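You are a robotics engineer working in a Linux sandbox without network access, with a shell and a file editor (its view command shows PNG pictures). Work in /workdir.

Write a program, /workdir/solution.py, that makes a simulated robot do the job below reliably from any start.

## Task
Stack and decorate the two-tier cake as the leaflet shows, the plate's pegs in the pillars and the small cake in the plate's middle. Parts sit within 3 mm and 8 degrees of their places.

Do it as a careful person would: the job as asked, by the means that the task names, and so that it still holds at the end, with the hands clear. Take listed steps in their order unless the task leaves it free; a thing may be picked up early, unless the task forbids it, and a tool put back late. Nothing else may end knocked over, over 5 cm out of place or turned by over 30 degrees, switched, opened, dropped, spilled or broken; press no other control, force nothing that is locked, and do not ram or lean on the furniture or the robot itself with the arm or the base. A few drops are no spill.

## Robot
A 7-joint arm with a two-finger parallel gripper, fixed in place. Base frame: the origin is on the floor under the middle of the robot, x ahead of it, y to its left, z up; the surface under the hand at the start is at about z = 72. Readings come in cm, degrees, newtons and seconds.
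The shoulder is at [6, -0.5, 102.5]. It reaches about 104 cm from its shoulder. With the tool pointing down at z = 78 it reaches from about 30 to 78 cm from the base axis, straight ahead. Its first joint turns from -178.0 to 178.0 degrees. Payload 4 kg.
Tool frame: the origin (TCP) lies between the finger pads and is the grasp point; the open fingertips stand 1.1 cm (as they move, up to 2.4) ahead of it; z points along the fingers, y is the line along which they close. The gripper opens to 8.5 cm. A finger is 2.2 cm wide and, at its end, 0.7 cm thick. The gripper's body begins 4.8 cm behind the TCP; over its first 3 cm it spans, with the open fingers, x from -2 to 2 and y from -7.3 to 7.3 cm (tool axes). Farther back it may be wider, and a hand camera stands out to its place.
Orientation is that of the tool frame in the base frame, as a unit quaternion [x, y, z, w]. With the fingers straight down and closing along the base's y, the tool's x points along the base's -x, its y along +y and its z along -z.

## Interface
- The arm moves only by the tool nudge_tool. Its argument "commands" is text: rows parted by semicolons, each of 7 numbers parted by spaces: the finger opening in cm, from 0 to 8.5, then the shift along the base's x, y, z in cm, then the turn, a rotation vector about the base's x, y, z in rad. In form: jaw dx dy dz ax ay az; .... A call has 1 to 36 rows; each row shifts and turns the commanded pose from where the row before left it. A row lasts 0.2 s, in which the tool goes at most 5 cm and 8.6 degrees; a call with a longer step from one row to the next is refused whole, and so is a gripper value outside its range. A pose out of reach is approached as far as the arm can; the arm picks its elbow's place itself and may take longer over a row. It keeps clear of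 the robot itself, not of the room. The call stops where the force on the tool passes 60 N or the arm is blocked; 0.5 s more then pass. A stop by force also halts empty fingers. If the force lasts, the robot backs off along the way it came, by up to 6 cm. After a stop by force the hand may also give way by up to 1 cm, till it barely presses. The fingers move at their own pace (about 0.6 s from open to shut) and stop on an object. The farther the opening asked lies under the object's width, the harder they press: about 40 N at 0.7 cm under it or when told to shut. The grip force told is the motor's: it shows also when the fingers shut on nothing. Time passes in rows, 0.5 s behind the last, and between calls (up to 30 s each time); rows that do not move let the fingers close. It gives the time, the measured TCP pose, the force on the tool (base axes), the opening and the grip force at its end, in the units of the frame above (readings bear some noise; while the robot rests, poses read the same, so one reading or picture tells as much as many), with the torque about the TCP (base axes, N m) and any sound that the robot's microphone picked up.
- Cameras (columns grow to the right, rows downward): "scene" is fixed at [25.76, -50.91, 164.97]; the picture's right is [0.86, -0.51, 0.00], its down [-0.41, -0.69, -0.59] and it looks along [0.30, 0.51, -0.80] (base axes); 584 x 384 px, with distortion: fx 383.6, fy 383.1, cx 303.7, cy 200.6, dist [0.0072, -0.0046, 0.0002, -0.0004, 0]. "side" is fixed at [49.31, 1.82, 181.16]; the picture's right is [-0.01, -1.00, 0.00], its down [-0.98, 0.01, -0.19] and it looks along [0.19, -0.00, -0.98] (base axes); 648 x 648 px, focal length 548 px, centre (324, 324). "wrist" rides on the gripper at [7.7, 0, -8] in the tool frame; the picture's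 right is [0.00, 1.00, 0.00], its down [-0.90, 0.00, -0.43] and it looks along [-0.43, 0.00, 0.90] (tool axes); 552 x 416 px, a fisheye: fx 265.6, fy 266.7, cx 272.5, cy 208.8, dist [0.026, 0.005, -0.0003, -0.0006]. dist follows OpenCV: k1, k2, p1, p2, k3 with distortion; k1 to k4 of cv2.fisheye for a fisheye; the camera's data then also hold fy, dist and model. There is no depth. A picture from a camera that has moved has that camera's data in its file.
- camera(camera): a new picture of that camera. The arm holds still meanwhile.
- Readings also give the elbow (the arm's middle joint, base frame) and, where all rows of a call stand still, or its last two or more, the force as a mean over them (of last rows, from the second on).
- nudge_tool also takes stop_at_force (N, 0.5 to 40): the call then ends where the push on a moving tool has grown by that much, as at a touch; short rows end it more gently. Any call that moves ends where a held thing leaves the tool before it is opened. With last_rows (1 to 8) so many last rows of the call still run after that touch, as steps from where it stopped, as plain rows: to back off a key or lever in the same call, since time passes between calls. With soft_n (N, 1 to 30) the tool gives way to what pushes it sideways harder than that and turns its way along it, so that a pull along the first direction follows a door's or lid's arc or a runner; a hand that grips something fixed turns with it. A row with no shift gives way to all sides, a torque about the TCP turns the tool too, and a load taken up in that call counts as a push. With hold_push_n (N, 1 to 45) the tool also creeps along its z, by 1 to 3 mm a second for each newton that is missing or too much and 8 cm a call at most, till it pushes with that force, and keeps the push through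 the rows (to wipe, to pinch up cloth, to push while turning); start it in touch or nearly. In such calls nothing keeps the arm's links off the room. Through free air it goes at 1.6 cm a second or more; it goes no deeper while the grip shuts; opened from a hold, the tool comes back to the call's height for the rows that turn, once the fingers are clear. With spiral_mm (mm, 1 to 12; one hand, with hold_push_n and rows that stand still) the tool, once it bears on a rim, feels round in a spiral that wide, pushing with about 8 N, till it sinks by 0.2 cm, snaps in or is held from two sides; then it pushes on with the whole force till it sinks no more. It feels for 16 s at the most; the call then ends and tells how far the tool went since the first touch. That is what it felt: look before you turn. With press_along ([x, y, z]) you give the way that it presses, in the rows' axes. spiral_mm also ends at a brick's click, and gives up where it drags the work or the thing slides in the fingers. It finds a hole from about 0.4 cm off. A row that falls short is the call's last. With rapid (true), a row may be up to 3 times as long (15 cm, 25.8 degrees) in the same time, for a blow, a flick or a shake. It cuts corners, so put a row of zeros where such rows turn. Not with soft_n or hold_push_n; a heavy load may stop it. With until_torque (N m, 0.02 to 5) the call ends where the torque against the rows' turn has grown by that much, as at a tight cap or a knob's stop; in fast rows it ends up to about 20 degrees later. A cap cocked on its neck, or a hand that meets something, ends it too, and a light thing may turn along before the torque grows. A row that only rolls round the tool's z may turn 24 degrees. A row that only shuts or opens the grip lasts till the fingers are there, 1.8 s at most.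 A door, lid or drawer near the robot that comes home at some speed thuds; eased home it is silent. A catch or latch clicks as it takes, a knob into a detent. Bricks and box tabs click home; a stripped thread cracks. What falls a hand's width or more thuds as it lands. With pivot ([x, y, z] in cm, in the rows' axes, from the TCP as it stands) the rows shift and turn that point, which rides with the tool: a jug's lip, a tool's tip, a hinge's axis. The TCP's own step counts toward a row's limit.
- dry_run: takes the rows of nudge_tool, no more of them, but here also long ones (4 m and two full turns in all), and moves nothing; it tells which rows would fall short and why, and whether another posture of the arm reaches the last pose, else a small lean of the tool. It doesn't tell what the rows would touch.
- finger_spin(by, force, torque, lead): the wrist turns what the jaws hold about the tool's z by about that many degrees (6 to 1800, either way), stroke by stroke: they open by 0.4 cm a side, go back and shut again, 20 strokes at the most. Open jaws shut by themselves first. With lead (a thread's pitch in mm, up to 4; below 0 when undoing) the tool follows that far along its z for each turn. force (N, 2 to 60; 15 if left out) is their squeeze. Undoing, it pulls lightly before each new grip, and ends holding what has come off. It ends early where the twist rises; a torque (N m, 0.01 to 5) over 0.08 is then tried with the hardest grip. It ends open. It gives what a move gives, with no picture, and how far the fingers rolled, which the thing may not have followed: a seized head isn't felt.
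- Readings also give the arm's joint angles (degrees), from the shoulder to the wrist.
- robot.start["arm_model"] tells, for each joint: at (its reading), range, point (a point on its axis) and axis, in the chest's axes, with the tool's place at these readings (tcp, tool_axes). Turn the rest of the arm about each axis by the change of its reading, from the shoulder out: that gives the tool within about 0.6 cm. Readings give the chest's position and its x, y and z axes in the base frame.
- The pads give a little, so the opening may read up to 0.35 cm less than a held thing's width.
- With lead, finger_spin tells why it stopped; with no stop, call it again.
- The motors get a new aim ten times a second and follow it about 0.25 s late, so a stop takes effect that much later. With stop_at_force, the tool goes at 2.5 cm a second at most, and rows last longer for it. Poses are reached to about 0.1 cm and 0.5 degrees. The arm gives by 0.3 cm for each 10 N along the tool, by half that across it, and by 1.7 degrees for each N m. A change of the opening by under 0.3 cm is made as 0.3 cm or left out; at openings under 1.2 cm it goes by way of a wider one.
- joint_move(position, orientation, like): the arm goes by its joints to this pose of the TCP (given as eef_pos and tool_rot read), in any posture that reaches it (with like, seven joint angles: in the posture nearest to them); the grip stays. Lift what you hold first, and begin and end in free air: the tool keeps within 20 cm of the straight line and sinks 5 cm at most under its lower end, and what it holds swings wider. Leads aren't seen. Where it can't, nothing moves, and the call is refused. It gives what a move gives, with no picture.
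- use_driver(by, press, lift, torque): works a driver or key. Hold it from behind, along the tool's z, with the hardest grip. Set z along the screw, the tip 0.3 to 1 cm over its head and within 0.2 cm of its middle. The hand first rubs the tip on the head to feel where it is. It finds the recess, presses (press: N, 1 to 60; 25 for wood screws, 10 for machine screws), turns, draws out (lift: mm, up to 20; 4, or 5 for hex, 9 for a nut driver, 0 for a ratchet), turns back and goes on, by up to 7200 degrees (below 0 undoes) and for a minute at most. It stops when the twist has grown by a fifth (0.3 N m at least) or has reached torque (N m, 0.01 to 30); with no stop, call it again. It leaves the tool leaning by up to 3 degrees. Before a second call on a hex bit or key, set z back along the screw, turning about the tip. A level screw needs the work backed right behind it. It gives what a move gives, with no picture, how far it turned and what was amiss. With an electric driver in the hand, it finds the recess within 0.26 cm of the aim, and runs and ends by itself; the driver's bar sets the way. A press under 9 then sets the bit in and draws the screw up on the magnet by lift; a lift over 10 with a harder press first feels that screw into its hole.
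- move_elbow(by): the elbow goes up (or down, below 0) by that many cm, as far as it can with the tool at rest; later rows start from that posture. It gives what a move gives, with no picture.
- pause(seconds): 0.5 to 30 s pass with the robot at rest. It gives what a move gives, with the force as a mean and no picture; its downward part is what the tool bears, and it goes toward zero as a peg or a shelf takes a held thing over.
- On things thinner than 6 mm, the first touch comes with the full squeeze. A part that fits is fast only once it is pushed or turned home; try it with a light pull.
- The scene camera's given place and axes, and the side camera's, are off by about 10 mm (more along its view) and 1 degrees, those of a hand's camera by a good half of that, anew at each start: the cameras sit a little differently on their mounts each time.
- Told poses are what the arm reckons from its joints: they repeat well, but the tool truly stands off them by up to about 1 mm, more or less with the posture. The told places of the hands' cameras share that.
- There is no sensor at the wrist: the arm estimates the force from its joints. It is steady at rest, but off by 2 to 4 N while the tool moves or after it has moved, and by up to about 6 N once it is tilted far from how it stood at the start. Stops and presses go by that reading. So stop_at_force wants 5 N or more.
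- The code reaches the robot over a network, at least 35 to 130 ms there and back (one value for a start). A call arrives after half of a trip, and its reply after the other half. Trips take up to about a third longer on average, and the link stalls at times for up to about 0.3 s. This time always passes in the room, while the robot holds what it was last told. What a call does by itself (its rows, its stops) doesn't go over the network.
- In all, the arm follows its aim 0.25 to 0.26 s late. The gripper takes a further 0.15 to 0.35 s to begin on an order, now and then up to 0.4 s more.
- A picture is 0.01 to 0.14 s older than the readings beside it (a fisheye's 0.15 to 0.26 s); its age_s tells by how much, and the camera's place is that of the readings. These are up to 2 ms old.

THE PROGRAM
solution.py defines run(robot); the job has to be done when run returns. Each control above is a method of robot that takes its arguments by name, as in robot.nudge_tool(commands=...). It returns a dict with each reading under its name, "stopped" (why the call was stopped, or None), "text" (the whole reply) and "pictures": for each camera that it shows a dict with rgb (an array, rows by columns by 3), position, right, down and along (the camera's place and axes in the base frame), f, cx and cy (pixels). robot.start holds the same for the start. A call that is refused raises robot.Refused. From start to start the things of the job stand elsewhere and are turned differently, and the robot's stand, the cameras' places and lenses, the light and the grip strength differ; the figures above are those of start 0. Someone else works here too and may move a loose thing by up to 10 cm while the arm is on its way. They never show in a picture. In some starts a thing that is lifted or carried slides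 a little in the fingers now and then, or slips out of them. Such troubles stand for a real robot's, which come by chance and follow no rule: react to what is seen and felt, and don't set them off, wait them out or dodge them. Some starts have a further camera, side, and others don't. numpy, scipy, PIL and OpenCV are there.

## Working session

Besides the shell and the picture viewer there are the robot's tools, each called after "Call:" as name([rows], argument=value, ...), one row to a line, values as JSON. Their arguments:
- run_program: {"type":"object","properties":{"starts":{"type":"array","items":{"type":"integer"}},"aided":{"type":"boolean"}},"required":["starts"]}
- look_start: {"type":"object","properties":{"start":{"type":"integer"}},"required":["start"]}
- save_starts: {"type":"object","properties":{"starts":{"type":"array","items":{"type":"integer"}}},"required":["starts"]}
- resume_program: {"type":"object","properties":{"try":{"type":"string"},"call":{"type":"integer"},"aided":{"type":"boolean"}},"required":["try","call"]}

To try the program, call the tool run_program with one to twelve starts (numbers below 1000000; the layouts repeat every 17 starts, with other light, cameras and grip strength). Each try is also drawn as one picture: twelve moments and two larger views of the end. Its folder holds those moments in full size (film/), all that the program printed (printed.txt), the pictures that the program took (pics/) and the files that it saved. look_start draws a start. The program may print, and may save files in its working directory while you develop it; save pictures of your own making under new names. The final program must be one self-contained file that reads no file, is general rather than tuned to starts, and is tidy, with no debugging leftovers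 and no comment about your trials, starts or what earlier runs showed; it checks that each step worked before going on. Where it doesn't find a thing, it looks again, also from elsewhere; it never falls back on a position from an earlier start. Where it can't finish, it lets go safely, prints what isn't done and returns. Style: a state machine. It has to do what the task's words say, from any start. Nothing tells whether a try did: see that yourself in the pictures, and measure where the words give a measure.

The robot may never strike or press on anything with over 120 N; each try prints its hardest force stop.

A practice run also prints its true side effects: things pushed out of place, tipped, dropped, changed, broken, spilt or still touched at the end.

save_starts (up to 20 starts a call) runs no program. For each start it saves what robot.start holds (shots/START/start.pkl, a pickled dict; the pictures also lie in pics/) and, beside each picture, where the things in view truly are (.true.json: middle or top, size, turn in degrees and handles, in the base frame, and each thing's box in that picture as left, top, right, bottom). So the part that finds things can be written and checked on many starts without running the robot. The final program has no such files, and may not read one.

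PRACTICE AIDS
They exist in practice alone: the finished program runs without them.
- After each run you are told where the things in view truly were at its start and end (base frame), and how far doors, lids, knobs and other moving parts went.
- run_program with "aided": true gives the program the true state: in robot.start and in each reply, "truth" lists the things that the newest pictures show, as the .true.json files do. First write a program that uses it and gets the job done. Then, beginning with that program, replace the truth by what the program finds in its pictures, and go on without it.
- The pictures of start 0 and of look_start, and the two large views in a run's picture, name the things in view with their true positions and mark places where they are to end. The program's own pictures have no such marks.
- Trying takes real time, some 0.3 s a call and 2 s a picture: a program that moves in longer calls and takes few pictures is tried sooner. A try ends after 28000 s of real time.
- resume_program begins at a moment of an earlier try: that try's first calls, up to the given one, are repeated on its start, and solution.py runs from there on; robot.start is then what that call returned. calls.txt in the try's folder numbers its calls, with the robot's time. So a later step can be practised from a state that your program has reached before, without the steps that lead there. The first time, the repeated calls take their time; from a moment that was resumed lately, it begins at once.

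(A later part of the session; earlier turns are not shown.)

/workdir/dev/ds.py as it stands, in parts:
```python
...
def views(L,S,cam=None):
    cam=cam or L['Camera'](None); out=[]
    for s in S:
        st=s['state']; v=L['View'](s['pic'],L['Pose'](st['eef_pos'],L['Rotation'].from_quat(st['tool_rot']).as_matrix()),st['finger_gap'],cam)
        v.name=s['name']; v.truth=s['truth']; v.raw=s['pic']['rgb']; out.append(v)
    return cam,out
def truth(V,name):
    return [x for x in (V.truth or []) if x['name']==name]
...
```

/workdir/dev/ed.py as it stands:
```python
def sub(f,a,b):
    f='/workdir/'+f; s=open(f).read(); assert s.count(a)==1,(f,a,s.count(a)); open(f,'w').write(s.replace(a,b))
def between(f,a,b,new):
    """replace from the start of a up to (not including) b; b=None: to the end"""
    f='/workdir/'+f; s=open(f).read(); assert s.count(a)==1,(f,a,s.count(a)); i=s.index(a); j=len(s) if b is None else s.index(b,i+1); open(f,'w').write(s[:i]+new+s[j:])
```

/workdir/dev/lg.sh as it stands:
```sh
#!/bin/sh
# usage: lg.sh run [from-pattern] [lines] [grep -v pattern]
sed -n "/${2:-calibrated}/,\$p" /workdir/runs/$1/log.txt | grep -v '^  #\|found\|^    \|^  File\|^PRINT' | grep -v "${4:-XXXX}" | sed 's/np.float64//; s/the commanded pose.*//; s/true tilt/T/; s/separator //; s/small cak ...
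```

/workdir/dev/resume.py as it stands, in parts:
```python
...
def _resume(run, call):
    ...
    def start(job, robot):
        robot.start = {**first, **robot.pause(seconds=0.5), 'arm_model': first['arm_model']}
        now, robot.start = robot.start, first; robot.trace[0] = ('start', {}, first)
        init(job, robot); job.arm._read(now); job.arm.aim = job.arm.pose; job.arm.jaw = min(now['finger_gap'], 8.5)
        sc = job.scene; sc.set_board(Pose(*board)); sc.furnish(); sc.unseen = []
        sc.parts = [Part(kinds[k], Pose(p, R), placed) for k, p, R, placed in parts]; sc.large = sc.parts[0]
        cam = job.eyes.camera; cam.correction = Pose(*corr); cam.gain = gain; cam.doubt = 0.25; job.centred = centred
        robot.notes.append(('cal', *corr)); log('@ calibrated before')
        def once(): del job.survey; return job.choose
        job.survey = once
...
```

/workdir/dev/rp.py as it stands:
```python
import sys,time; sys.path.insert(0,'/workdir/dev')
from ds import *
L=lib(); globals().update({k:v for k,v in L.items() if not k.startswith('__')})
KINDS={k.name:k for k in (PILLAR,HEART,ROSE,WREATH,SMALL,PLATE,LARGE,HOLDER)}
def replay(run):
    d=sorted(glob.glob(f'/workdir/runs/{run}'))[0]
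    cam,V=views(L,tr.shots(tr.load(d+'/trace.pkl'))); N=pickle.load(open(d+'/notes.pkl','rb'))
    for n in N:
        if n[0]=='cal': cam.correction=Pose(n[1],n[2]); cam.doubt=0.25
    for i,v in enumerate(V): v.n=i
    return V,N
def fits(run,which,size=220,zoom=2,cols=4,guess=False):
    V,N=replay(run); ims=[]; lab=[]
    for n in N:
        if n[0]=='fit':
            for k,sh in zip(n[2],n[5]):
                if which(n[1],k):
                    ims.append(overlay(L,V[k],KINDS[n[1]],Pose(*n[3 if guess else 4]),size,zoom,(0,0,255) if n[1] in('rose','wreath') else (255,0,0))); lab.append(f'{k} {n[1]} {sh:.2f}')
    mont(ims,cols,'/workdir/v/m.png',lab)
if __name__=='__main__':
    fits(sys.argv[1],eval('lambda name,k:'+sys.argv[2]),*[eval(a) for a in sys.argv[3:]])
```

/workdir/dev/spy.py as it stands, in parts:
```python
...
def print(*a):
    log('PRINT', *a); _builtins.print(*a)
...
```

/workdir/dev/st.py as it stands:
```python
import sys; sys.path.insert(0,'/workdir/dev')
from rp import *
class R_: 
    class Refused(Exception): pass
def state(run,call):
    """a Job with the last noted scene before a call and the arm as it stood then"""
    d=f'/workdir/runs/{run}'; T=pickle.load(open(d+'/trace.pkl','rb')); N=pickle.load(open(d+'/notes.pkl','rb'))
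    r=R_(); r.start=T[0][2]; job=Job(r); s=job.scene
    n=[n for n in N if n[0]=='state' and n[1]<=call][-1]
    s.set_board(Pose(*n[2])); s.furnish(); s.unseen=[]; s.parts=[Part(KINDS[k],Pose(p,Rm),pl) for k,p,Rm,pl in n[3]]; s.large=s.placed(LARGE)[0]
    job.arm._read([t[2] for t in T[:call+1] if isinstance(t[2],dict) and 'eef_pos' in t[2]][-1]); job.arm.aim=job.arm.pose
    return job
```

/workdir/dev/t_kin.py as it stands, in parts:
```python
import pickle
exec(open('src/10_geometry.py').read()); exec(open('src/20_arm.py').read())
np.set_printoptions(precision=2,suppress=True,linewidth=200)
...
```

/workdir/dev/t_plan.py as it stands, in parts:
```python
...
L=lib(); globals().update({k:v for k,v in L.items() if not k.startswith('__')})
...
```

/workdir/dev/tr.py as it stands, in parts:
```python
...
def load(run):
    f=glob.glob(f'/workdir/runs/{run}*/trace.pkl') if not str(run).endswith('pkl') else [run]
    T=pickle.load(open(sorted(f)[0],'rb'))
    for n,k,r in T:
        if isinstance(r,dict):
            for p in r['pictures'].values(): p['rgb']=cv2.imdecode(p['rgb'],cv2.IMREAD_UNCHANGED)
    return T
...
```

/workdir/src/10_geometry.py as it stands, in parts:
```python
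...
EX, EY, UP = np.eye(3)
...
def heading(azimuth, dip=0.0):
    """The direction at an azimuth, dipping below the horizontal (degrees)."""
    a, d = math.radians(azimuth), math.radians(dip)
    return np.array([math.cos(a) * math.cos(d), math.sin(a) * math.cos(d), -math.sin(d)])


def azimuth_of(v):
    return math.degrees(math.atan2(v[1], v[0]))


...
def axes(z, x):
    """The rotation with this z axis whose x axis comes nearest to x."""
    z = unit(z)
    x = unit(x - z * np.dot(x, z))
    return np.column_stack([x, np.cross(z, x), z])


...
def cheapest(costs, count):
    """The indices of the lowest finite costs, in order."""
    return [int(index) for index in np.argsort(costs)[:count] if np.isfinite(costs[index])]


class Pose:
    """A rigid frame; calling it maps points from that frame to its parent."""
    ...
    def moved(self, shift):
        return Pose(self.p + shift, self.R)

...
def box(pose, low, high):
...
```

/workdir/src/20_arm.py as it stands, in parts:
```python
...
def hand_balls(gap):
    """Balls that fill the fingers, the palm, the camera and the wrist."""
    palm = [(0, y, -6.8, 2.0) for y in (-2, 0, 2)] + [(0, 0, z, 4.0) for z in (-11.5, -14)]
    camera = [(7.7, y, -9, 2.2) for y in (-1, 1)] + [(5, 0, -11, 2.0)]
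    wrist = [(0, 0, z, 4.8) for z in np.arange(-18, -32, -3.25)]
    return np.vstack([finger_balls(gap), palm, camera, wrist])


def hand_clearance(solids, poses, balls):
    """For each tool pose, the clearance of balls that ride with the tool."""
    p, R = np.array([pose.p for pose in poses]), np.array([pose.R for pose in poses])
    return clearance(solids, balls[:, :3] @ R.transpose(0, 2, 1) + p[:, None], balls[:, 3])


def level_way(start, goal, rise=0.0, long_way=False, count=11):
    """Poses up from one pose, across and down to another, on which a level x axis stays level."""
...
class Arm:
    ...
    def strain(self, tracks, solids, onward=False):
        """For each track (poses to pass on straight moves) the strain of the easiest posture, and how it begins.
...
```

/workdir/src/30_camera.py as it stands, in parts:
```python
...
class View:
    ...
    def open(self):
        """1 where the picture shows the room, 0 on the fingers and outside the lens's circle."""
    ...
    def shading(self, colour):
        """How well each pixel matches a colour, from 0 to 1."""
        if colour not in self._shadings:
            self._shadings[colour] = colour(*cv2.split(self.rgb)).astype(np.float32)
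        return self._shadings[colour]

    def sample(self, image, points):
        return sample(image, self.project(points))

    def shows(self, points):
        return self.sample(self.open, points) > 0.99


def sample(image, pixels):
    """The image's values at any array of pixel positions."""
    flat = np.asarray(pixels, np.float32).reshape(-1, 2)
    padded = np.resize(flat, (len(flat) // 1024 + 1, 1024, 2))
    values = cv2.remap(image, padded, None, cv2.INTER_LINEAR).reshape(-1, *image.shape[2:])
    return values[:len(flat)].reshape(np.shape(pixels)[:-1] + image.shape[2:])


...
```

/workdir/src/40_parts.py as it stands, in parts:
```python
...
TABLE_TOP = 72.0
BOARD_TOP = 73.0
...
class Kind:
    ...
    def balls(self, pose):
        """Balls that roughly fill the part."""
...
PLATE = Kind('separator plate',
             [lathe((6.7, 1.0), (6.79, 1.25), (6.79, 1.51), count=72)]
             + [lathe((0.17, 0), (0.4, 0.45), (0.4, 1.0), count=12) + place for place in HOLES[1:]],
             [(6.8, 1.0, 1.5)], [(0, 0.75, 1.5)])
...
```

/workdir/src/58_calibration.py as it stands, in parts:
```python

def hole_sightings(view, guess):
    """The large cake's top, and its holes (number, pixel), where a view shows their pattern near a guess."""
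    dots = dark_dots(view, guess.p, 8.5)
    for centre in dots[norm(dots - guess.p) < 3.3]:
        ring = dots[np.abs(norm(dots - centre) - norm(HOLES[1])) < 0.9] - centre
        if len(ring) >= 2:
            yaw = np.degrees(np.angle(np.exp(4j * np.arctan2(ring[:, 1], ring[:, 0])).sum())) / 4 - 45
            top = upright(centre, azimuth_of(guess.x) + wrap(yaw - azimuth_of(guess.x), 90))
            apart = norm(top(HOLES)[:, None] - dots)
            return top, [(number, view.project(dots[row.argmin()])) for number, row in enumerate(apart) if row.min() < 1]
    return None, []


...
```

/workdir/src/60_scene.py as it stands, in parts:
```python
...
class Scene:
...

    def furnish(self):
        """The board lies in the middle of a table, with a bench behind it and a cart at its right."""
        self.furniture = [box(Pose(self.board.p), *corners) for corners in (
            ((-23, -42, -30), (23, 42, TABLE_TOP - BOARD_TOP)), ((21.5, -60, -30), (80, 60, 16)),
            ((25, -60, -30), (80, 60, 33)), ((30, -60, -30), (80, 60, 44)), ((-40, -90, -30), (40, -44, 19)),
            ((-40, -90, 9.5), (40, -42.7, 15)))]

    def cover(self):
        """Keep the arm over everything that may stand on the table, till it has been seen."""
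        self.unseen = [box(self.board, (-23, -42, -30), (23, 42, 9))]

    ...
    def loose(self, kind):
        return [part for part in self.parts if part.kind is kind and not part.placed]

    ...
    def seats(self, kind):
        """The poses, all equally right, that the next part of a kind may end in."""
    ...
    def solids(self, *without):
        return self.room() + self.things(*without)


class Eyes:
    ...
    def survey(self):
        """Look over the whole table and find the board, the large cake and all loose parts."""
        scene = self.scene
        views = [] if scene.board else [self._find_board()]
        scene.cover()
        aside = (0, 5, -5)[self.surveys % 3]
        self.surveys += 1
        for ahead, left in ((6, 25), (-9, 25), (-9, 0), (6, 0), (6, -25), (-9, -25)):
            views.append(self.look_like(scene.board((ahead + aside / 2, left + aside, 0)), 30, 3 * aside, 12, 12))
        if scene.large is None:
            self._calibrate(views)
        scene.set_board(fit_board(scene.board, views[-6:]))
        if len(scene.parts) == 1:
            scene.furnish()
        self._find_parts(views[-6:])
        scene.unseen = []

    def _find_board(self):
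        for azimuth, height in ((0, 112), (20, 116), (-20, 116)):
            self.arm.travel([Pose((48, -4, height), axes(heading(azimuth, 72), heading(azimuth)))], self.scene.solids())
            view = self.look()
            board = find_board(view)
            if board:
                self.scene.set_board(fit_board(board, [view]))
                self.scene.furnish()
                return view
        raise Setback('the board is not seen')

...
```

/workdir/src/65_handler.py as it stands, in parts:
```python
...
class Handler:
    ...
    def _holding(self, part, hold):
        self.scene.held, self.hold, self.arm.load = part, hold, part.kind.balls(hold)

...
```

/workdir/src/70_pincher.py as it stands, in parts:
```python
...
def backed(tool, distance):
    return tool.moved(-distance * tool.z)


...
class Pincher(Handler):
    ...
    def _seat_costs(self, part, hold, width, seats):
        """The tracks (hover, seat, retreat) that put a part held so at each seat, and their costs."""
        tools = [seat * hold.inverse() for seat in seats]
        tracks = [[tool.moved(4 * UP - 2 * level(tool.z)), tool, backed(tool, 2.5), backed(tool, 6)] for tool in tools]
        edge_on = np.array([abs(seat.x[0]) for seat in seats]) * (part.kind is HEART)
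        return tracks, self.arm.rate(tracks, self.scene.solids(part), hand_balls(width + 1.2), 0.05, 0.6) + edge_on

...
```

View /workdir/v/m.png

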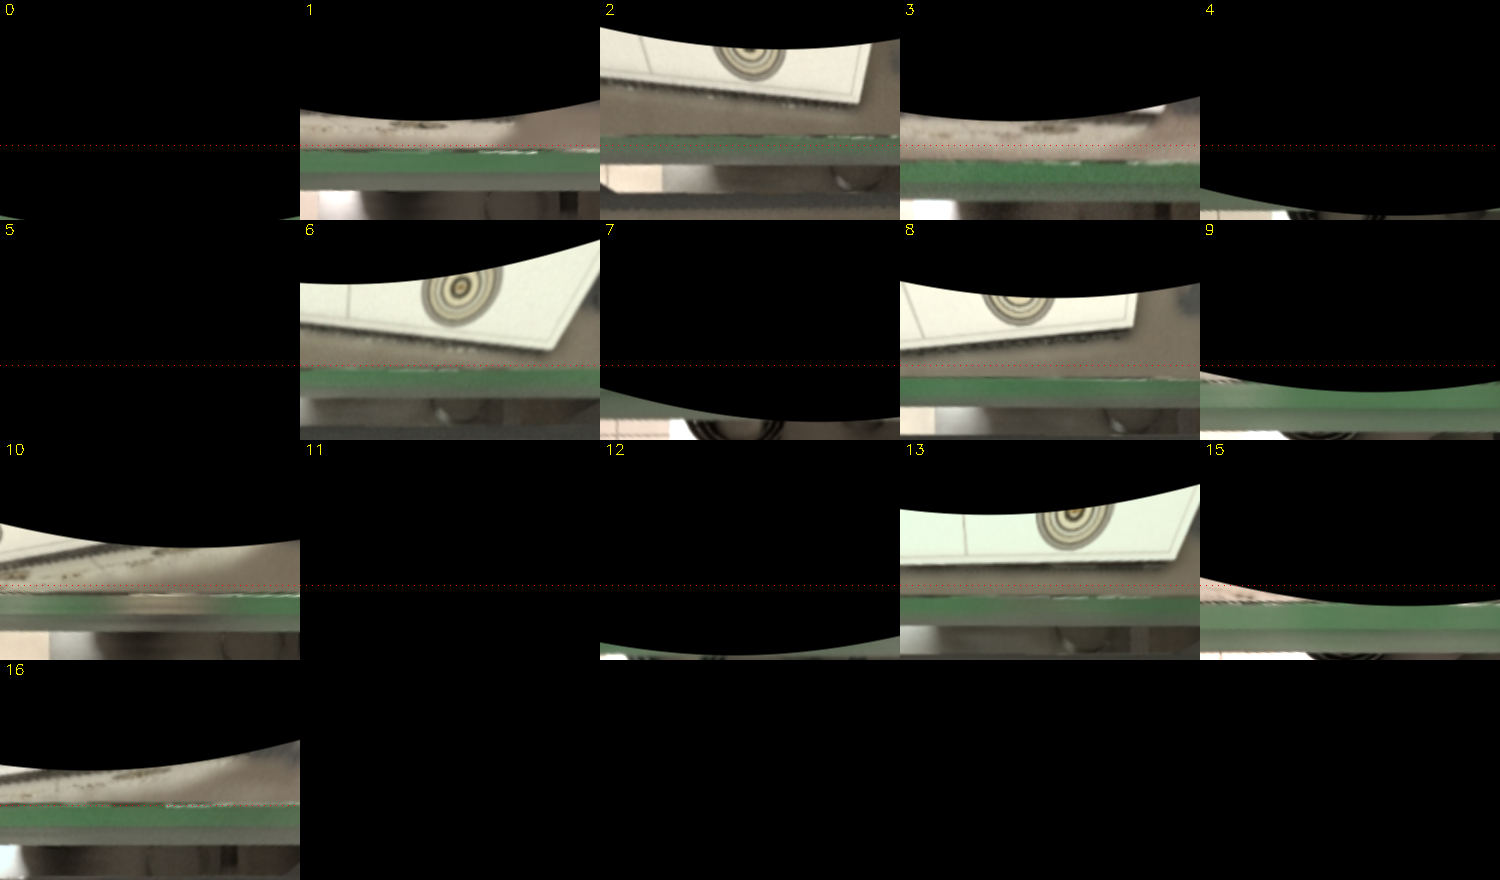

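```bash
cd /workdir && python3 - <<'E'
import sys; sys.path.insert(0,'dev')
from ed import *
sub('src/55_search.py',"def hole_sightings(",'''def steel_edge(views, middle, outward, nearest):
    """How far from a point a steel top at its height begins, by the green that its rim mirrors; else nearest."""
    distances = nearest + np.arange(0, 7, 0.1)
    points = middle + distances[:, None, None] * outward + np.arange(-10, 15, 0.5)[:, None] * np.cross(UP, outward)
    green = np.max([(view.sample(view.shading(is_green), points) * view.shows(points)).mean(1) for view in views], 0)
    return distances[green > 0.12].max(initial=nearest)


def hole_sightings(''')
between('src/60_scene.py',"    def furnish(self):","    def cover(",'''    def furnish(self, views):
        """The board lies on a table, with a laden bench behind it and a cart at its right."""
        bench = steel_edge(views, self.board.p + 15.5 * UP, EX, 19.4) - 0.2
        cart = steel_edge(views, self.board.p + 14.3 * UP, -EY, 39.8) - 0.2
        self.furniture = [box(Pose(self.board.p), *corners) for corners in (
            ((-23, -42, -30), (23, 42, TABLE_TOP - BOARD_TOP)),
            ((bench, -60, -30), (80, 60, 16)), ((25, -60, -30), (80, 60, 33)), ((30, -60, -30), (80, 60, 44)),
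            ((-40, -90, -30), (40, -cart, 14.7)), ((-40, -90, -30), (40, -cart - 3, 19)))]

''')
sub('src/60_scene.py',"            scene.furnish()\n        self._find_parts","            scene.furnish(views[-6:])\n        self._find_parts")
sub('src/60_scene.py',"self.scene.furnish()","self.scene.furnish([view])")
sub('src/20_arm.py',"[(0, 0, z, 4.0) for z in (-11.5, -14)]\n","[(0, 0, z, 4.0) for z in (-11.5, -14)]\n    flange = [(-2.3, y, -10.4, 1.5) for y in (-1.4, 0, 1.4)]\n")
sub('src/20_arm.py',"palm, camera, wrist])","palm, flange, camera, wrist])")
E
grep -n "furnish" dev/*.py | cut -c1-150; sh dev/build.sh; cat > /tmp/d.py <<'E'
import sys,json; sys.path.insert(0,'/workdir/dev')
from rp import *
out={}
for k in range(17):
    f=[f for f in sorted(glob.glob(f'/workdir/runs/*_start{k}/notes.pkl')) if any(n[0]=='state' for n in pickle.load(open(f,'rb'))) and 'calibrated before' not in open(f[:-9]+'log.txt').read()]
    if not f: print(k,'none'); continue
    run=f[-1].split('/')[-2]; V,N=replay(run); st=[n for n in N if n[0]=='state'][0]; B=Pose(*st[2])
    cr=[t for v in V[:14] for t in truth(v,'pasta roller crank')][0]['centre']-B.p
    print(k,'bench %.1f first %.1f (crank says %.1f)'%(steel_edge(V[1:7],B.p+15.5*UP,EX,19.4),steel_edge(V[:1],B.p+15.5*UP,EX,19.4),cr[0]-11.3),'cart %.1f first %.1f (%.1f)'%(steel_edge(V[1:7],B.p+14.3*UP,-EY,39.8),steel_edge(V[:1],B.p+14.3*UP,-EY,39.8),17.3-cr[1]))
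E
python3 /tmp/d.py; sh dev/lg.sh 039_start9 "take separ" 230 "^  #|found|fit p|NOT flat|fit large|choose" | cut -c1-200 | sed -n '66,110p'
```

```text
dev/resume.py:13:        sc = job.scene; sc.set_board(Pose(*board)); sc.furnish(); sc.unseen = []
dev/st.py:10:    s.set_board(Pose(*n[2])); s.furnish(); s.unseen=[]; s.parts=[Part(KINDS[k],Pose(p,Rm),pl) for k,p,Rm,pl in n[3]]; s.large=s.placed(LA
dev/t_plan.py:21:    job=Job(r); s=job.scene; s.set_board(Pose(*b)); s.furnish(); s.unseen=[]
2336 solution.py
== choose at 684
== take plate [60.99 24.23 73.93] call 690 pic 94
fit plate pics [94, 95] shares [1. 1.] moved [-0.01 -0.01 -0.1] turn 1.5 at [60.99 24.23 73.82] tilt 0 err [-0.01 0.03 0.12] T 0 yaw 164.0
fit plate pics [94, 95, 96] shares [1. 1. 0.88] moved [0.02 -0.03 0.11] turn 0.2 at [61. 24.21 73.86] tilt 0 err [-0. 0.01 0.16] T 0 yaw 164.0
creep left 0.03 (3,4,1) (1,-2,5) (0,-1,3) [0.3 -2.4 1.6] None
hold plate [-0. -0.5 8.49] z [0. 1. 0.] x [0.77 0. 0.64] at [61.01 24.24 70.74] tilt 32 err [0.01 0.04 -2.96] T 0 yaw 164.0 my yaw 4.4
== measure plate [60.99 24.23 73.75] call 718 pic 97
glide 366 1.18 [55.9 31.06 91.28] z [0.42 -0.49 -0.77] x [0.77 0.64 0.01] q [49. 49. -4. 70. 44. 76. -29.]
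disc 97 at [59.17 27.18 84.45] tilt 50 err [0.17 -0.12 0.05] T 50 yaw 176.0 [-0.02 0. 0.]
fit plate pics [97] shares [0.97] moved [-0.01 0.01 0.01] turn 0.8 at [59.16 27.19 84.46] tilt 50 err [0.16 -0.11 0.06] T 50 yaw 176.0
hold plate [-0.03 -0.5 8.48] z [-0. 1. 0.] x [0.83 0. -0.56] at [59.16 27.19 84.46] tilt 50 err [0.16 -0.11 0.06] T 50 yaw 176.0 my yaw 63.2
== put plate [60.99 24.23 73.75] call 734 pic 98
glide None False [55.9 31.06 91.28] z [0.42 -0.49 -0.77] x [0.77 0.64 0.01] q [49. 49. -4. 70. 44. 76. -29.]
== park plate [60.99 24.23 73.75] call 734 pic 98
glide 0 0.0 [56.1 30.04 84.51] z [0.65 -0.76 -0.] x [0.76 0.65 0.] q [67. 82. 14. 60. 63. 95. -50.]
== release plate [61.55 23.56 73.75] call 749 pic 98
== survey plate [61.55 23.56 73.75] call 753 pic 98
fit large cake pics [101, 100, 98, 99] shares [0.97 0.97 0.57 0.55] moved [-0.01 0.02 0.06] turn 0.0 at [57.52 -2.46 77.02] tilt 0 err [0.02 0.04 0.22] T 0 yaw -90.0
== choose at 774
== take plate [61.69 23.3 73.89] call 780 pic 104
fit plate pics [104, 105] shares [1. 1.] moved [-0.02 -0.01 -0.08] turn 1.4 at [61.67 23.29 73.81] tilt 0 err [-0.03 0.09 0.11] T 0 yaw 164.0
fit plate pics [104, 105, 106] shares [0.99 0.97 0.82] moved [0.04 -0.04 0.13] turn 1.0 at [61.71 23.27 73.88] tilt 1 err [0.01 0.07 0.18] T 0 yaw 164.0
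creep left 0.07 (-1,5,5) (2,3,3) (-2,-7,0) [1. -2.3 -1.] None
hold plate [0. -0.5 8.49] z [0. 1. 0.] x [0.17 0. 0.98] at [61.74 23.2 70.88] tilt 31 err [0.04 0. -2.82] T 0 yaw 164.0 my yaw 1.2
== measure plate [61.68 23.3 73.75] call 808 pic 107
glide 402 1.4 [51.96 29.86 91.44] z [0.63 -0.11 -0.77] x [0.17 0.98 0.] q [48. 31. -5. 107. -114. -41. 156.]
disc 107 at [56.97 29.11 84.61] tilt 50 err [0.37 0.01 -0.29] T 50 yaw 161.0 [0.12 -0. 0.]
fit plate pics [107] shares [0.94] moved [-0.03 -0.05 0.03] turn 2.0 at [56.94 29.06 84.63] tilt 50 err [0.34 -0.04 -0.27] T 50 yaw 161.0
hold plate [0.06 -0.5 8.46] z [-0. 1. 0.] x [1. 0. 0.09] at [56.94 29.06 84.63] tilt 50 err [0.34 -0.04 -0.27] T 50 yaw 161.0 my yaw 76.8
== put plate [61.68 23.3 73.75] call 824 pic 108
glide None False [51.96 29.86 91.44] z [0.63 -0.11 -0.77] x [0.17 0.98 0.] q [48. 31. -5. 107. -114. -41. 156.]
== park plate [61.68 23.3 73.75] call 824 pic 108
glide 0 0.0 [54.28 24.64 84.63] z [0.98 -0.18 0.] x [0.18 0.98 -0.] q [69. 72. 13. 118. -74. -81. 78.]
== release plate [62.61 23.19 73.75] call 839 pic 108
== survey plate [62.61 23.19 73.75] call 843 pic 108
fit large cake pics [110, 113, 112, 109] shares [0.94 0.63 0.6 0.59] moved [-0.04 0.08 0.09] turn 0.0 at [57.5 -2.4 77.04] tilt 0 err [-0. 0.1 0.24] T 0 yaw -90.0
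== choose at 864
== take plate [62.21 23.25 73.83] call 870 pic 114
fit plate pics [114, 115] shares [0.98 0.98] moved [-0.02 -0.03 -0.01] turn 1.2 at [62.19 23.22 73.82] tilt 1 err [-0.01 0.02 0.12] T 0 yaw 164.0
fit plate pics [114, 115, 116] shares [0.96 0.95 0.7] moved [0.05 -0.03 0.12] turn 0.4 at [62.24 23.2 73.87] tilt 0 err [0.04 0. 0.17] T 0 yaw 164.0
creep left 0.06 (-4,6,5) (-3,5,-1) (-1,-5,-4) [1.8 -3.3 -1.2] None
hold plate [0. -0.5 8.49] z [0. 1. 0.] x [0.17 0. 0.98] at [62.3 23.2 71.01] tilt 31 err [0.1 -0. -2.69] T 0 yaw 164.0 my yaw 1.6
== measure plate [62.2 23.23 73.75] call 898 pic 117
glide 402 1.42 [51.91 29.95 91.25] z [0.63 -0.11 -0.77] x [0.17 0.99 -0.] q [48. 31. -5. 108. -113. -41. 156.]
disc 117 at [56.89 29.13 84.4] tilt 50 err [0.69 -0.07 -0.8] T 50 yaw 162.0 [0.03 -0.05 0.]Traceback (most recent call last):
  File "<stdin>", line 3, in <module>
  File "/workdir/dev/ed.py", line 2, in sub
    f='/workdir/'+f; s=open(f).read(); assert s.count(a)==1,(f,a,s.count(a)); open(f,'w').write(s.replace(a,b))
                                              ^^^^^^^^^^^^^
AssertionError: ('/workdir/src/55_search.py', 'def hole_sightings(', 0)
Traceback (most recent call last):
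  File "/tmp/d.py", line 9, in <module>
    print(k,'bench %.1f first %.1f (crank says %.1f)'%(steel_edge(V[1:7],B.p+15.5*UP,EX,19.4),steel_edge(V[:1],B.p+15.5*UP,EX,19.4),cr[0]-11.3),'cart %.1f first %.1f (%.1f)'%(steel_edge(V[1:7],B.p+14.3*UP,-EY,39.8),steel_edge(V[:1],B.p+14.3*UP,-EY,39.8),17.3-cr[1]))
                                                       ^^^^^^^^^^
NameError: name 'steel_edge' is not defined
```

```bash
cd /workdir && python3 - <<'E'
import sys; sys.path.insert(0,'dev')
from ed import *
open('src/55_search.py','a').write('''

def steel_edge(views, middle, outward, nearest):
    """How far from a point a steel top at its height begins, by the green that its rim mirrors; else nearest."""
    distances = nearest + np.arange(0, 7, 0.1)
    points = middle + distances[:, None, None] * outward + np.arange(-10, 15, 0.5)[:, None] * np.cross(UP, outward)
    green = np.max([(view.sample(view.shading(is_green), points) * view.shows(points)).mean(1) for view in views], 0)
    return distances[green > 0.12].max(initial=nearest)
''')
between('src/60_scene.py',"    def furnish(self):","    def cover(",'''    def furnish(self, views):
        """The board lies on a table, with a laden bench behind it and a cart at its right."""
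        bench = steel_edge(views, self.board.p + 15.5 * UP, EX, 19.4) - 0.2
        cart = steel_edge(views, self.board.p + 14.3 * UP, -EY, 39.8) - 0.2
        self.furniture = [box(Pose(self.board.p), *corners) for corners in (
            ((-23, -42, -30), (23, 42, TABLE_TOP - BOARD_TOP)),
            ((bench, -60, -30), (80, 60, 16)), ((25, -60, -30), (80, 60, 33)), ((30, -60, -30), (80, 60, 44)),
            ((-40, -90, -30), (40, -cart, 14.7)), ((-40, -90, -30), (40, -cart - 3, 19)))]

''')
sub('src/60_scene.py',"            scene.furnish()\n        self._find_parts","            scene.furnish(views[-6:])\n        self._find_parts")
sub('src/60_scene.py',"self.scene.furnish()","self.scene.furnish([view])")
sub('src/20_arm.py',"[(0, 0, z, 4.0) for z in (-11.5, -14)]\n","[(0, 0, z, 4.0) for z in (-11.5, -14)]\n    flange = [(-2.3, y, -10.4, 1.5) for y in (-1.4, 0, 1.4)]\n")
sub('src/20_arm.py',"palm, camera, wrist])","palm, flange, camera, wrist])")
E
tail -c 900 src/55_search.py | head -12; sh dev/build.sh; python3 /tmp/d.py; cat dev/t_plate2.py dev/t_plan.py dev/t_plan2.py
```

```text
es.append(green[good].sum(1) * 0.05 - reach)
        rows, misses = np.vstack(rows), np.concatenate(misses)
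        if len(rows) > 20:
            x, y, turn = least_squares(lambda c: np.append(rows @ c - misses, 0.1 * c), np.zeros(3),
                                       loss='cauchy', f_scale=0.15 * reach).x
            board = board * upright((x, y, 0), math.degrees(turn))
    return board


def steel_edge(views, middle, outward, nearest):
    """How far from a point a steel top at its height begins, by the green that its rim mirrors; else nearest."""
    distances = nearest + np.arange(0, 7, 0.1)
2347 solution.py
0 bench 19.4 first 19.4 (crank says 19.6) cart 43.8 first 43.9 (43.9)
1 bench 19.4 first 21.0 (crank says 21.0) cart 41.6 first 41.5 (41.5)
2 bench 19.4 first 22.4 (crank says 22.3) cart 43.0 first 43.1 (43.2)
3 bench 19.4 first 19.9 (crank says 19.9) cart 44.2 first 44.0 (44.2)
4 bench 19.4 first 19.4 (crank says 21.6) cart 43.8 first 43.8 (43.7)
5 bench 19.4 first 19.4 (crank says 21.3) cart 40.3 first 40.2 (40.2)
6 bench 19.4 first 21.2 (crank says 20.9) cart 42.7 first 42.8 (42.6)
7 bench 19.4 first 19.4 (crank says 22.7) cart 43.0 first 43.1 (43.1)
8 bench 19.4 first 20.3 (crank says 19.9) cart 43.4 first 43.3 (43.4)
9 bench 19.4 first 19.4 (crank says 20.0) cart 44.5 first 44.4 (44.4)
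10 bench 19.4 first 20.4 (crank says 20.6) cart 41.6 first 41.6 (41.5)
11 bench 19.4 first 19.4 (crank says 21.3) cart 43.5 first 43.4 (43.5)
12 bench 19.4 first 19.4 (crank says 21.0) cart 40.4 first 40.2 (40.4)
13 bench 19.4 first 20.4 (crank says 20.2) cart 41.7 first 41.5 (41.5)
14 none
15 bench 19.4 first 19.6 (crank says 19.9) cart 44.3 first 44.3 (44.2)
16 bench 19.4 first 21.6 (crank says 21.7) cart 41.2 first 41.2 (41.2)
import sys; sys.path.insert(0,'/workdir/dev')
from t_plate import *
DISC=replace(PLATE,pieces=PLATE.pieces[:1])
def fit_disc(view,hold,tilts=(0,5,-5,10,-10)):
    res=[]
    for tilt in tilts:
        guess=hold.turned(spin(EX,tilt),np.array([0,0,2.0]))
        pose,sh=fit(DISC,view.tool*guess,[view],np.array((0.3,0.2,0.1,3,0.001,3)),view.tool.R,(7,5,3,2.5)); res.append((sh[0],pose))
    return max(res,key=lambda r:r[0])
def peg_turn(view,pose):
    free=(1-cv2.dilate(silhouette(view,DISC,pose),np.ones((3,3),np.uint8)))*view.open
    ev=free*(1-2*view.shading(is_green))
    return np.array([(silhouette(view,PLATE,pose*upright((0,0,0),t))*ev).sum() for t in range(90)])
for d in D:
    V,hold,t=case(d); v=V[0]
    sh,pose=fit_disc(v,hold); sc=peg_turn(v,pose); b=sc.argmax()
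    far=np.abs(wrap(np.arange(90)-b,90))>8
    p2,s2=fit(PLATE,pose*upright((0,0,0),b),[v],np.array((0.3,0.2,0.1,3,3,2)),v.tool.R,(4,3,2.5))
    e=lambda p:wrap(true_turn(v,v.tool.inverse()*p,t),90)
    print(d['run'],f'share {sh:.2f} best {b} score {sc[b]:.0f} second {sc[far].max():.0f} err {e(pose*upright((0,0,0),b)):.1f} refined {e(p2):.1f} {s2[0]:.2f}',PLATE.middle(p2)-t['centre'],(v.tool.inverse()*p2).z)
    h=v.tool.inverse()*p2
    for w in V[1:]:
        if w.gap<0.7 and abs(w.tool.y[2])>0.9:
            res=[]
            for tilt in (0,6,-6,12,-12):
                guess=h.turned(spin(EX,tilt),np.array([0,0,2.0]))
                pose,sh=fit(DISC,w.tool*guess,[w],np.array((0.3,0.1,0.02,3,0.001,2)),w.tool.R,(9,6,4,2.5)); res.append((sh[0]-abs(tilt)/200,pose))
            sh,pose=max(res,key=lambda r:r[0]); tt=truth(w,'separator plate')[0]
            print('        ',f'{sh:.2f}',(w.tool.inverse()*pose)(UP)-h(UP),'err',PLATE.middle(pose)-tt['centre'],f"{angle_between(pose.z,UP):.1f} {tt['tilt']} z {pose.p[2]:.2f}")
import sys,time; sys.path.insert(0,'/workdir/dev')
from ds import *
L=lib(); globals().update({k:v for k,v in L.items() if not k.startswith('__')})
class R: pass
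def world(i):
    f=f'/workdir/dev/world{i}.pkl'
    if not os.path.exists(f):
        cam,V=calviews(L,i); W=[v for v in V if v.name=='survey']; b=fit_board(find_board(V[0]),W); out=[]
        seen=set()
        for v in V:
            if v.name in KN:
                t=nearest_truth(v,v.name); key=(t['name'],tuple(np.round(t['centre'])))
                if key in seen or (t['name']!='cake pillar' and t['name'] in [s[0] for s in seen]): continue
                seen.add(key); k=L[KN[t['name']]]; vs=[w for w in V if w.name==v.name and nearest_truth(w,w.name)['centre']==t['centre']]
                gs=[truepose(L,t)]+([truepose(L,{**t,'yaw':t['yaw']+180})] if t['tilt']>45 else [])
                p,sh=max((settle(k,g,vs) for g in gs),key=lambda r:r[1].mean()); out.append((KN[t['name']],p.p,p.R))
        t=[t for v in V for t in truth(v,'large iced cake')][-1]
        st=tr.load(RUNS[i]+'/trace.pkl')[0][2]; st['pictures']={}
        pickle.dump((st,(b.p,b.R),t,out),open(f,'wb'))
    st,b,t,out=pickle.load(open(f,'rb')); r=R(); r.start=st
    job=Job(r); s=job.scene; s.set_board(Pose(*b)); s.furnish(); s.unseen=[]
    s.large=Part(LARGE,upright([*t['centre'][:2],73],t['yaw']),True); s.parts=[s.large]+[Part(L[k],Pose(p,Rm)) for k,p,Rm in out]
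    return job
def turned_seats(place, yaws): return [upright(place, y) for y in yaws]
def show(p): return 'NONE' if p is None else f'[g{p.grip.height} a{p.grip.slant} o{p.opening:.1f} c{p.cost:.1f}]'
if __name__=='__main__':
  for i in eval(sys.argv[1]):
    job=world(i); s=job.scene; P=job.pincher; t0=time.time(); out=f'{i} yaw {azimuth_of(s.large.pose.x):.0f} '
    ys=range(0,360,15); r=s.loose(ROSE)[0]; seats=turned_seats(s.holes()[0]-2*UP,ys); out+='rose'+show(P.plan(r,seats)); r.pose,r.placed=seats[0],True
    for _ in range(len(s.loose(PILLAR))):
        hole=max((h for h in s.holes()[1:] if s.is_free(h)),key=norm); seats=turned_seats(hole-2*UP,ys)
        pl,part=min([(P.plan(p,seats),p) for p in s.loose(PILLAR)],key=lambda e:e[0].cost if e[0] else 99)
        out+=' '+show(pl); part.pose,part.placed=seats[0],True
    c=s.large.pose.p
    for k,z in((PLATE,12.72),(SMALL,14.22)): p=s.loose(k)[0]; p.pose,p.placed=Pose(c+z*UP),True
    w=s.loose(WREATH)[0]; seats=turned_seats(c+19.52*UP,ys); out+=' wr'+show(P.plan(w,seats)); w.pose,w.placed=seats[0],True
    h=s.loose(HEART)[0]; a=azimuth_of(s.large.pose.x)
    out+=' heart'+show(P.plan(h,turned_seats(c+17.52*UP,a+np.array([90,270]))))+show(P.plan(h,turned_seats(c+17.52*UP,a+np.array([0,180]))))
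    print(out,'%.0fs'%(time.time()-t0),flush=True)
import sys; sys.path.insert(0,'/workdir/dev')
from t_plan import *
def stage(job,upto):
    s=job.scene
    for k in Job.ORDER:
        if k is upto: return
        while s.loose(k):
            p=s.loose(k)[0]; p.pose=s.seats(k)[0]; p.placed=True
if __name__=='__main__':
  for i in eval(sys.argv[1]):
    job=world(i); s=job.scene; arm=job.arm; t0=time.time()
    while len(s.loose(PILLAR))<4: s.parts.append(Part(PILLAR,Pose()))
    stage(job,PLATE); H=job.handlers[PLATE]; part=s.loose(PLATE)[0]
    ways=list(itertools.product(range(0,360,10),(1,-1))); tracks=[H._track(part,*w) for w in ways]
    costs=arm.rate(tracks,s.things(part),hand_balls(1.4),0.3,1.5); ok=np.flatnonzero(np.isfinite(costs)); out=f'{i} n{len(ok)} '
    tot={j:costs[j]+H._prospect(part,tracks[j]) for j in ok}; j=min(tot,key=tot.get); out+=f'first {ways[j]} {costs[j]:.1f} {tot[j]:.1f} {time.time()-t0:.0f}s known:'
    for y in range(0,90,30):
        H.yaw=y; tot={j:costs[j]+H._prospect(part,tracks[j]) for j in ok}; j=min(tot,key=tot.get); out+=f' {ways[j]}{tot[j]:.1f}'
    stage(job,SMALL)
    try:
        tr_,bl=job.handlers[SMALL]._lane(s.loose(SMALL)[0]); out+=f' | lane az {azimuth_of(tr_[0].x):.0f} len {norm(tr_[1].p-tr_[3].p):.0f} {[b.kind.name for b in bl]}'
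    except Setback as e: out+=' | '+str(e)
    print(out,flush=True)
```

```bash
cd /workdir && python3 - <<'E'
import sys; sys.path.insert(0,'dev')
from ed import *
sub('src/60_scene.py',"        if len(scene.parts) == 1:\n            scene.furnish(views[-6:])\n","")
sub('src/60_scene.py',"self.scene.furnish([view])","self.scene.furnish(view)")
sub('src/60_scene.py',"def furnish(self, views):","def furnish(self, view):")
sub('src/60_scene.py',"steel_edge(views, self.board.p + 15.5 * UP, EX, 19.4) - 0.2","steel_edge(view, self.board.p + 15.5 * UP, EX, 19.7) - 0.3")
sub('src/60_scene.py',"steel_edge(views, self.board.p + 14.3 * UP, -EY, 39.8) - 0.2","steel_edge(view, self.board.p + 14.3 * UP, -EY, 39.8) - 0.2")
sub('src/55_search.py',"def steel_edge(views,","def steel_edge(view,")
sub('src/55_search.py',"np.max([(view.sample(view.shading(is_green), points) * view.shows(points)).mean(1) for view in views], 0)","(view.sample(view.shading(is_green), points) * view.shows(points)).mean(1)")
EDGES="[(19.7,43.9),(21,41.5),(22.4,43.1),(19.9,44),(19.7,43.8),(19.7,40.2),(21.2,42.8),(19.7,43.1),(20.3,43.3),(19.7,44.4),(20.4,41.6),(19.7,43.4),(19.7,40.2),(20.4,41.5),(19.7,41),(19.7,44.3),(21.6,41.2)]"
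open('dev/ds.py','a').write(f'''
def furnish(L,s,k):
    old=L['steel_edge']; L['steel_edge']=lambda v,m,o,n:{EDGES}[k%17][int(n>30)]; s.furnish(None); L['steel_edge']=old
''')
sub('dev/st.py',"s.furnish();","furnish(L,s,int(run.split('start')[1]));")
sub('dev/t_plan.py',"s.furnish();","furnish(L,s,i);")
sub('dev/resume.py',"sc.furnish(); sc.unseen = []",f"globals()['steel_edge'] = lambda v, m, o, n: {EDGES}[int(run.split('start')[1]) % 17][int(n > 30)]; sc.furnish(None); sc.unseen = []")
E
sh dev/build.sh; cat > /tmp/p.py <<'E'
import sys; sys.path.insert(0,'/workdir/dev')
from st import *
for call,hz,hx in ((404,[-0.11,-0.52,8.49],[0.82,0,-0.58]),(494,[0,-0.5,8.49],[1,0,0.09])):
    job=state('039_start9',call); s=job.scene; arm=job.arm; H=job.handlers[PLATE]; part=s.loose(PLATE)[0]
    Rm=axes(np.array([0,1.,0]),np.array(hx)); H._holding(part,Pose(np.array(hz)-0.75*Rm[:,2],Rm))
    tracks,costs=H._seat_costs(part,H.hold); print(call,[round(azimuth_of(t[1].z)) for t in tracks],costs,[hand_clearance(s.solids(part),t,hand_balls(0.5)).min().round(2) for t in tracks],arm.strain(tracks,s.solids(part))[0])
    for i in cheapest(costs,4):
        rises=np.repeat((0,5,11,18),2); ways=[level_way(arm.pose,tracks[i][0],r,n%2) for n,r in enumerate(rises)]
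        print('  ',i,'clear',[hand_clearance(s.solids(),w,arm.balls()).min().round(1) for w in ways],'strain',arm.strain(ways,s.solids(),True)[0],arm.strain([w+tracks[i] for w in ways],s.solids(),True)[0], 'free start',arm.strain([w+tracks[i] for w in ways],s.solids())[0])
for az in range(-180,180,10):
    out=[]
    for roll in (1,-1):
        Rm=axes(heading(az),roll*heading(az+90)); c=s.seats(PLATE)[0].p+1.25*UP
        t=Pose(c-8.5*heading(az),Rm); out.append(arm.strain([[t.moved(3*UP),t,backed(t,4),backed(t,8)]],s.solids(part))[0][0])
    print(az,np.round(out,1),end='; ')
E
python3 /tmp/p.py;  sh dev/lg.sh 039_start9 "take separ" 330 "^  #|found|fit p|NOT flat|fit large|choose" | cut -c1-200 | tail -42
```

```text
2345 solution.py
404 [-125, -35, 55, 145] [inf inf inf inf] [np.float64(-6.72), np.float64(0.15), np.float64(0.22), np.float64(-17.03)] [ inf 1.36  inf  inf]
494 [-85, 5, 95, -175] [0.68  inf  inf  inf] [np.float64(2.02), np.float64(-4.74), np.float64(-5.44), np.float64(-23.74)] [0.68  inf  inf  inf]
   0 clear [np.float64(0.1), np.float64(-2.3), np.float64(3.0), np.float64(-2.3), np.float64(3.0), np.float64(-0.5), np.float64(3.0), np.float64(2.7)] strain [0.81  inf 0.92  inf 1.11  inf  inf  inf] [1.13  inf 1.26  inf  inf  inf  inf  inf] free start [0.66  inf 0.66  inf 0.66  inf 0.66  inf]
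-180 [inf inf]; -170 [inf inf]; -160 [inf inf]; -150 [inf inf]; -140 [inf inf]; -130 [inf inf]; -120 [inf inf]; -110 [inf inf]; -100 [inf inf]; -90 [1.5 1.7]; -80 [0.4 0.5]; -70 [0.3 0.3]; -60 [0.4 0.4]; -50 [0.4 0.4]; -40 [0.6 0.7]; -30 [inf inf]; -20 [inf inf]; -10 [inf inf]; 0 [inf inf]; 10 [inf inf]; 20 [inf inf]; 30 [1.3 1.3]; 40 [0.4 0.4]; 50 [0.9 0.8]; 60 [inf inf]; 70 [inf inf]; 80 [inf inf]; 90 [inf inf]; 100 [inf inf]; 110 [inf inf]; 120 [inf inf]; 130 [inf inf]; 140 [inf inf]; 150 [inf inf]; 160 [inf inf]; 170 [inf inf]; disc 117 at [56.89 29.13 84.4] tilt 50 err [0.69 -0.07 -0.8] T 50 yaw 162.0 [0.03 -0.05 0.]
fit plate pics [117] shares [0.84] moved [0.01 0.03 -0.] turn 0.4 at [56.9 29.16 84.4] tilt 50 err [0.7 -0.04 -0.8] T 50 yaw 162.0
hold plate [0.06 -0.55 8.49] z [-0. 1. 0.] x [1. 0. 0.01] at [56.9 29.16 84.4] tilt 50 err [0.7 -0.04 -0.8] T 50 yaw 162.0 my yaw 79.9
== put plate [62.2 23.23 73.75] call 914 pic 118
glide None False [51.91 29.95 91.25] z [0.63 -0.11 -0.77] x [0.17 0.99 -0.] q [48. 31. -5. 108. -113. -41. 156.]
== park plate [62.2 23.23 73.75] call 914 pic 118
glide 0 0.0 [54.86 24.58 84.43] z [0.98 -0.17 0.] x [0.17 0.98 0.] q [68. 73. 13. 117. -73. -81. 77.]
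== release plate [63.24 23.17 73.75] call 929 pic 118
== survey plate [63.24 23.17 73.75] call 933 pic 118
fit large cake pics [121, 120, 118, 119] shares [0.95 0.94 0.67 0.44] moved [0.03 -0.01 0.11] turn 0.1 at [57.56 -2.49 77.06] tilt 0 err [0.06 0.01 0.26] T 0 yaw -90.0
== choose at 954
== take plate [62.16 23.34 73.94] call 960 pic 124
fit plate pics [124, 125] shares [1. 1.] moved [0.01 0. -0.15] turn 1.4 at [62.17 23.34 73.79] tilt 0 err [-0.03 0.04 0.09] T 0 yaw 165.0
fit plate pics [124, 125, 126] shares [0.96 0.99 0.79] moved [0.04 -0.03 0.11] turn 0.8 at [62.21 23.33 73.86] tilt 1 err [0.01 0.03 0.16] T 0 yaw 165.0
creep left 0.06 (-3,6,5) (3,-4,-2) (5,-4,1) [2.4 -1.8 -0.3] None
hold plate [0. -0.5 8.49] z [0. 1. 0.] x [0. 0. 1.] at [62.27 23.46 71.01] tilt 31 err [0.07 0.16 -2.69] T 0 yaw 165.0 my yaw 0.2
== measure plate [62.18 23.35 73.75] call 988 pic 127
glide 402 1.47 [50.62 27.8 91.31] z [0.65 0.01 -0.76] x [-0. 1. 0.01] q [50. 26. 3. 118. -102. -28. 154.]
disc 127 at [55.71 27.94 84.5] tilt 50 err [0.71 0.04 -0.7] T 50 yaw 161.0 [0.07 -0.01 0.]
fit plate pics [127] shares [0.89] moved [0. 0.02 -0.] turn 0.9 at [55.71 27.96 84.5] tilt 50 err [0.71 0.06 -0.7] T 50 yaw 161.0
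hold plate [0.09 -0.51 8.5] z [-0. 1. 0.] x [0.99 0. 0.17] at [55.71 27.96 84.5] tilt 50 err [0.71 0.06 -0.7] T 50 yaw 161.0 my yaw 83.7
== put plate [62.18 23.35 73.75] call 1004 pic 128
glide 0 0.43 [56.02 5.93 90.11] z [0.18 -0.98 0.01] x [0.98 0.18 0.] q [50. 73. 22. 75. -128. -94. 128.]
disc 128 at [57.56 -2.43 89.65] tilt 0 err [0.26 -1.03 0.15] T 0 yaw 87.0 [-0.06 -0.02 0.]
creep left 0.92 (8,-1,6) (-7,-6,2) (-9,8,37) [1.7 -1.6 4.4] stopped in row 9: the force on
disc 129 at [57.36 -2.54 87.61] tilt 0 err [0.26 -1.04 0.11] T 1 yaw 87.0 [-0.1 0.07 0.]
SETBACK the pegs do not go into the pillars
== recover plate [62.18 23.35 73.75] call 1026 pic 130
== measure plate [62.18 23.35 73.75] call 1028 pic 130
glide 330 1.78 [59.05 26.73 91.32] z [0.1 -0.63 -0.77] x [0.99 0.17 -0.01] q [44. 62. 5. 40. -151. -99. 148.]
disc 130 at [59.85 21.76 84.4] tilt 50 err [0.15 -0.64 -0.7] T 50 yaw 79.0 [-0.08 -0.04 -0.]
fit plate pics [130] shares [0.91] moved [-0.02 0. 0.01] turn 1.4 at [59.82 21.76 84.41] tilt 50 err [0.12 -0.64 -0.69] T 50 yaw 79.0
hold plate [-0.02 -0.56 8.49] z [-0. 1. 0.] x [0.98 0. 0.18] at [59.82 21.76 84.41] tilt 50 err [0.12 -0.64 -0.69] T 50 yaw 79.0 my yaw 2.8
== put plate [62.18 23.35 73.75] call 1044 pic 131
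glide 0 0.46 [56.03 5.86 90.02] z [0.17 -0.98 -0.] x [0.98 0.17 -0.01] q [50. 72. 20. 75. -128. -94. 128.]
disc 131 at [57.52 -2.48 89.51] tilt 1 err [0.22 -0.98 0.11] T 1 yaw 87.0 [0.01 0.07 0.]
creep left 0.86 (6,4,1) (3,-7,-1) (-5,0,31) [1.6 -2.3 5.5] stopped in row 9: the force on
disc 132 at [57.53 -2.51 87.63] tilt 0 err [0.23 -1.01 0.13] T 0 yaw 87.0 [0.03 0.14 0.]
SETBACK the pegs do not go into the pillars
== finish plate [62.18 23.35 73.75] call 1066 pic 133
glide 0 0.0 [54.6 23.35 84.44] z [1. 0. -0.] x [-0. 1. 0.] q [72. 77. 22. 128. -59. -81. 59.]
u 59.183078231 calls 1093 pics 134
```

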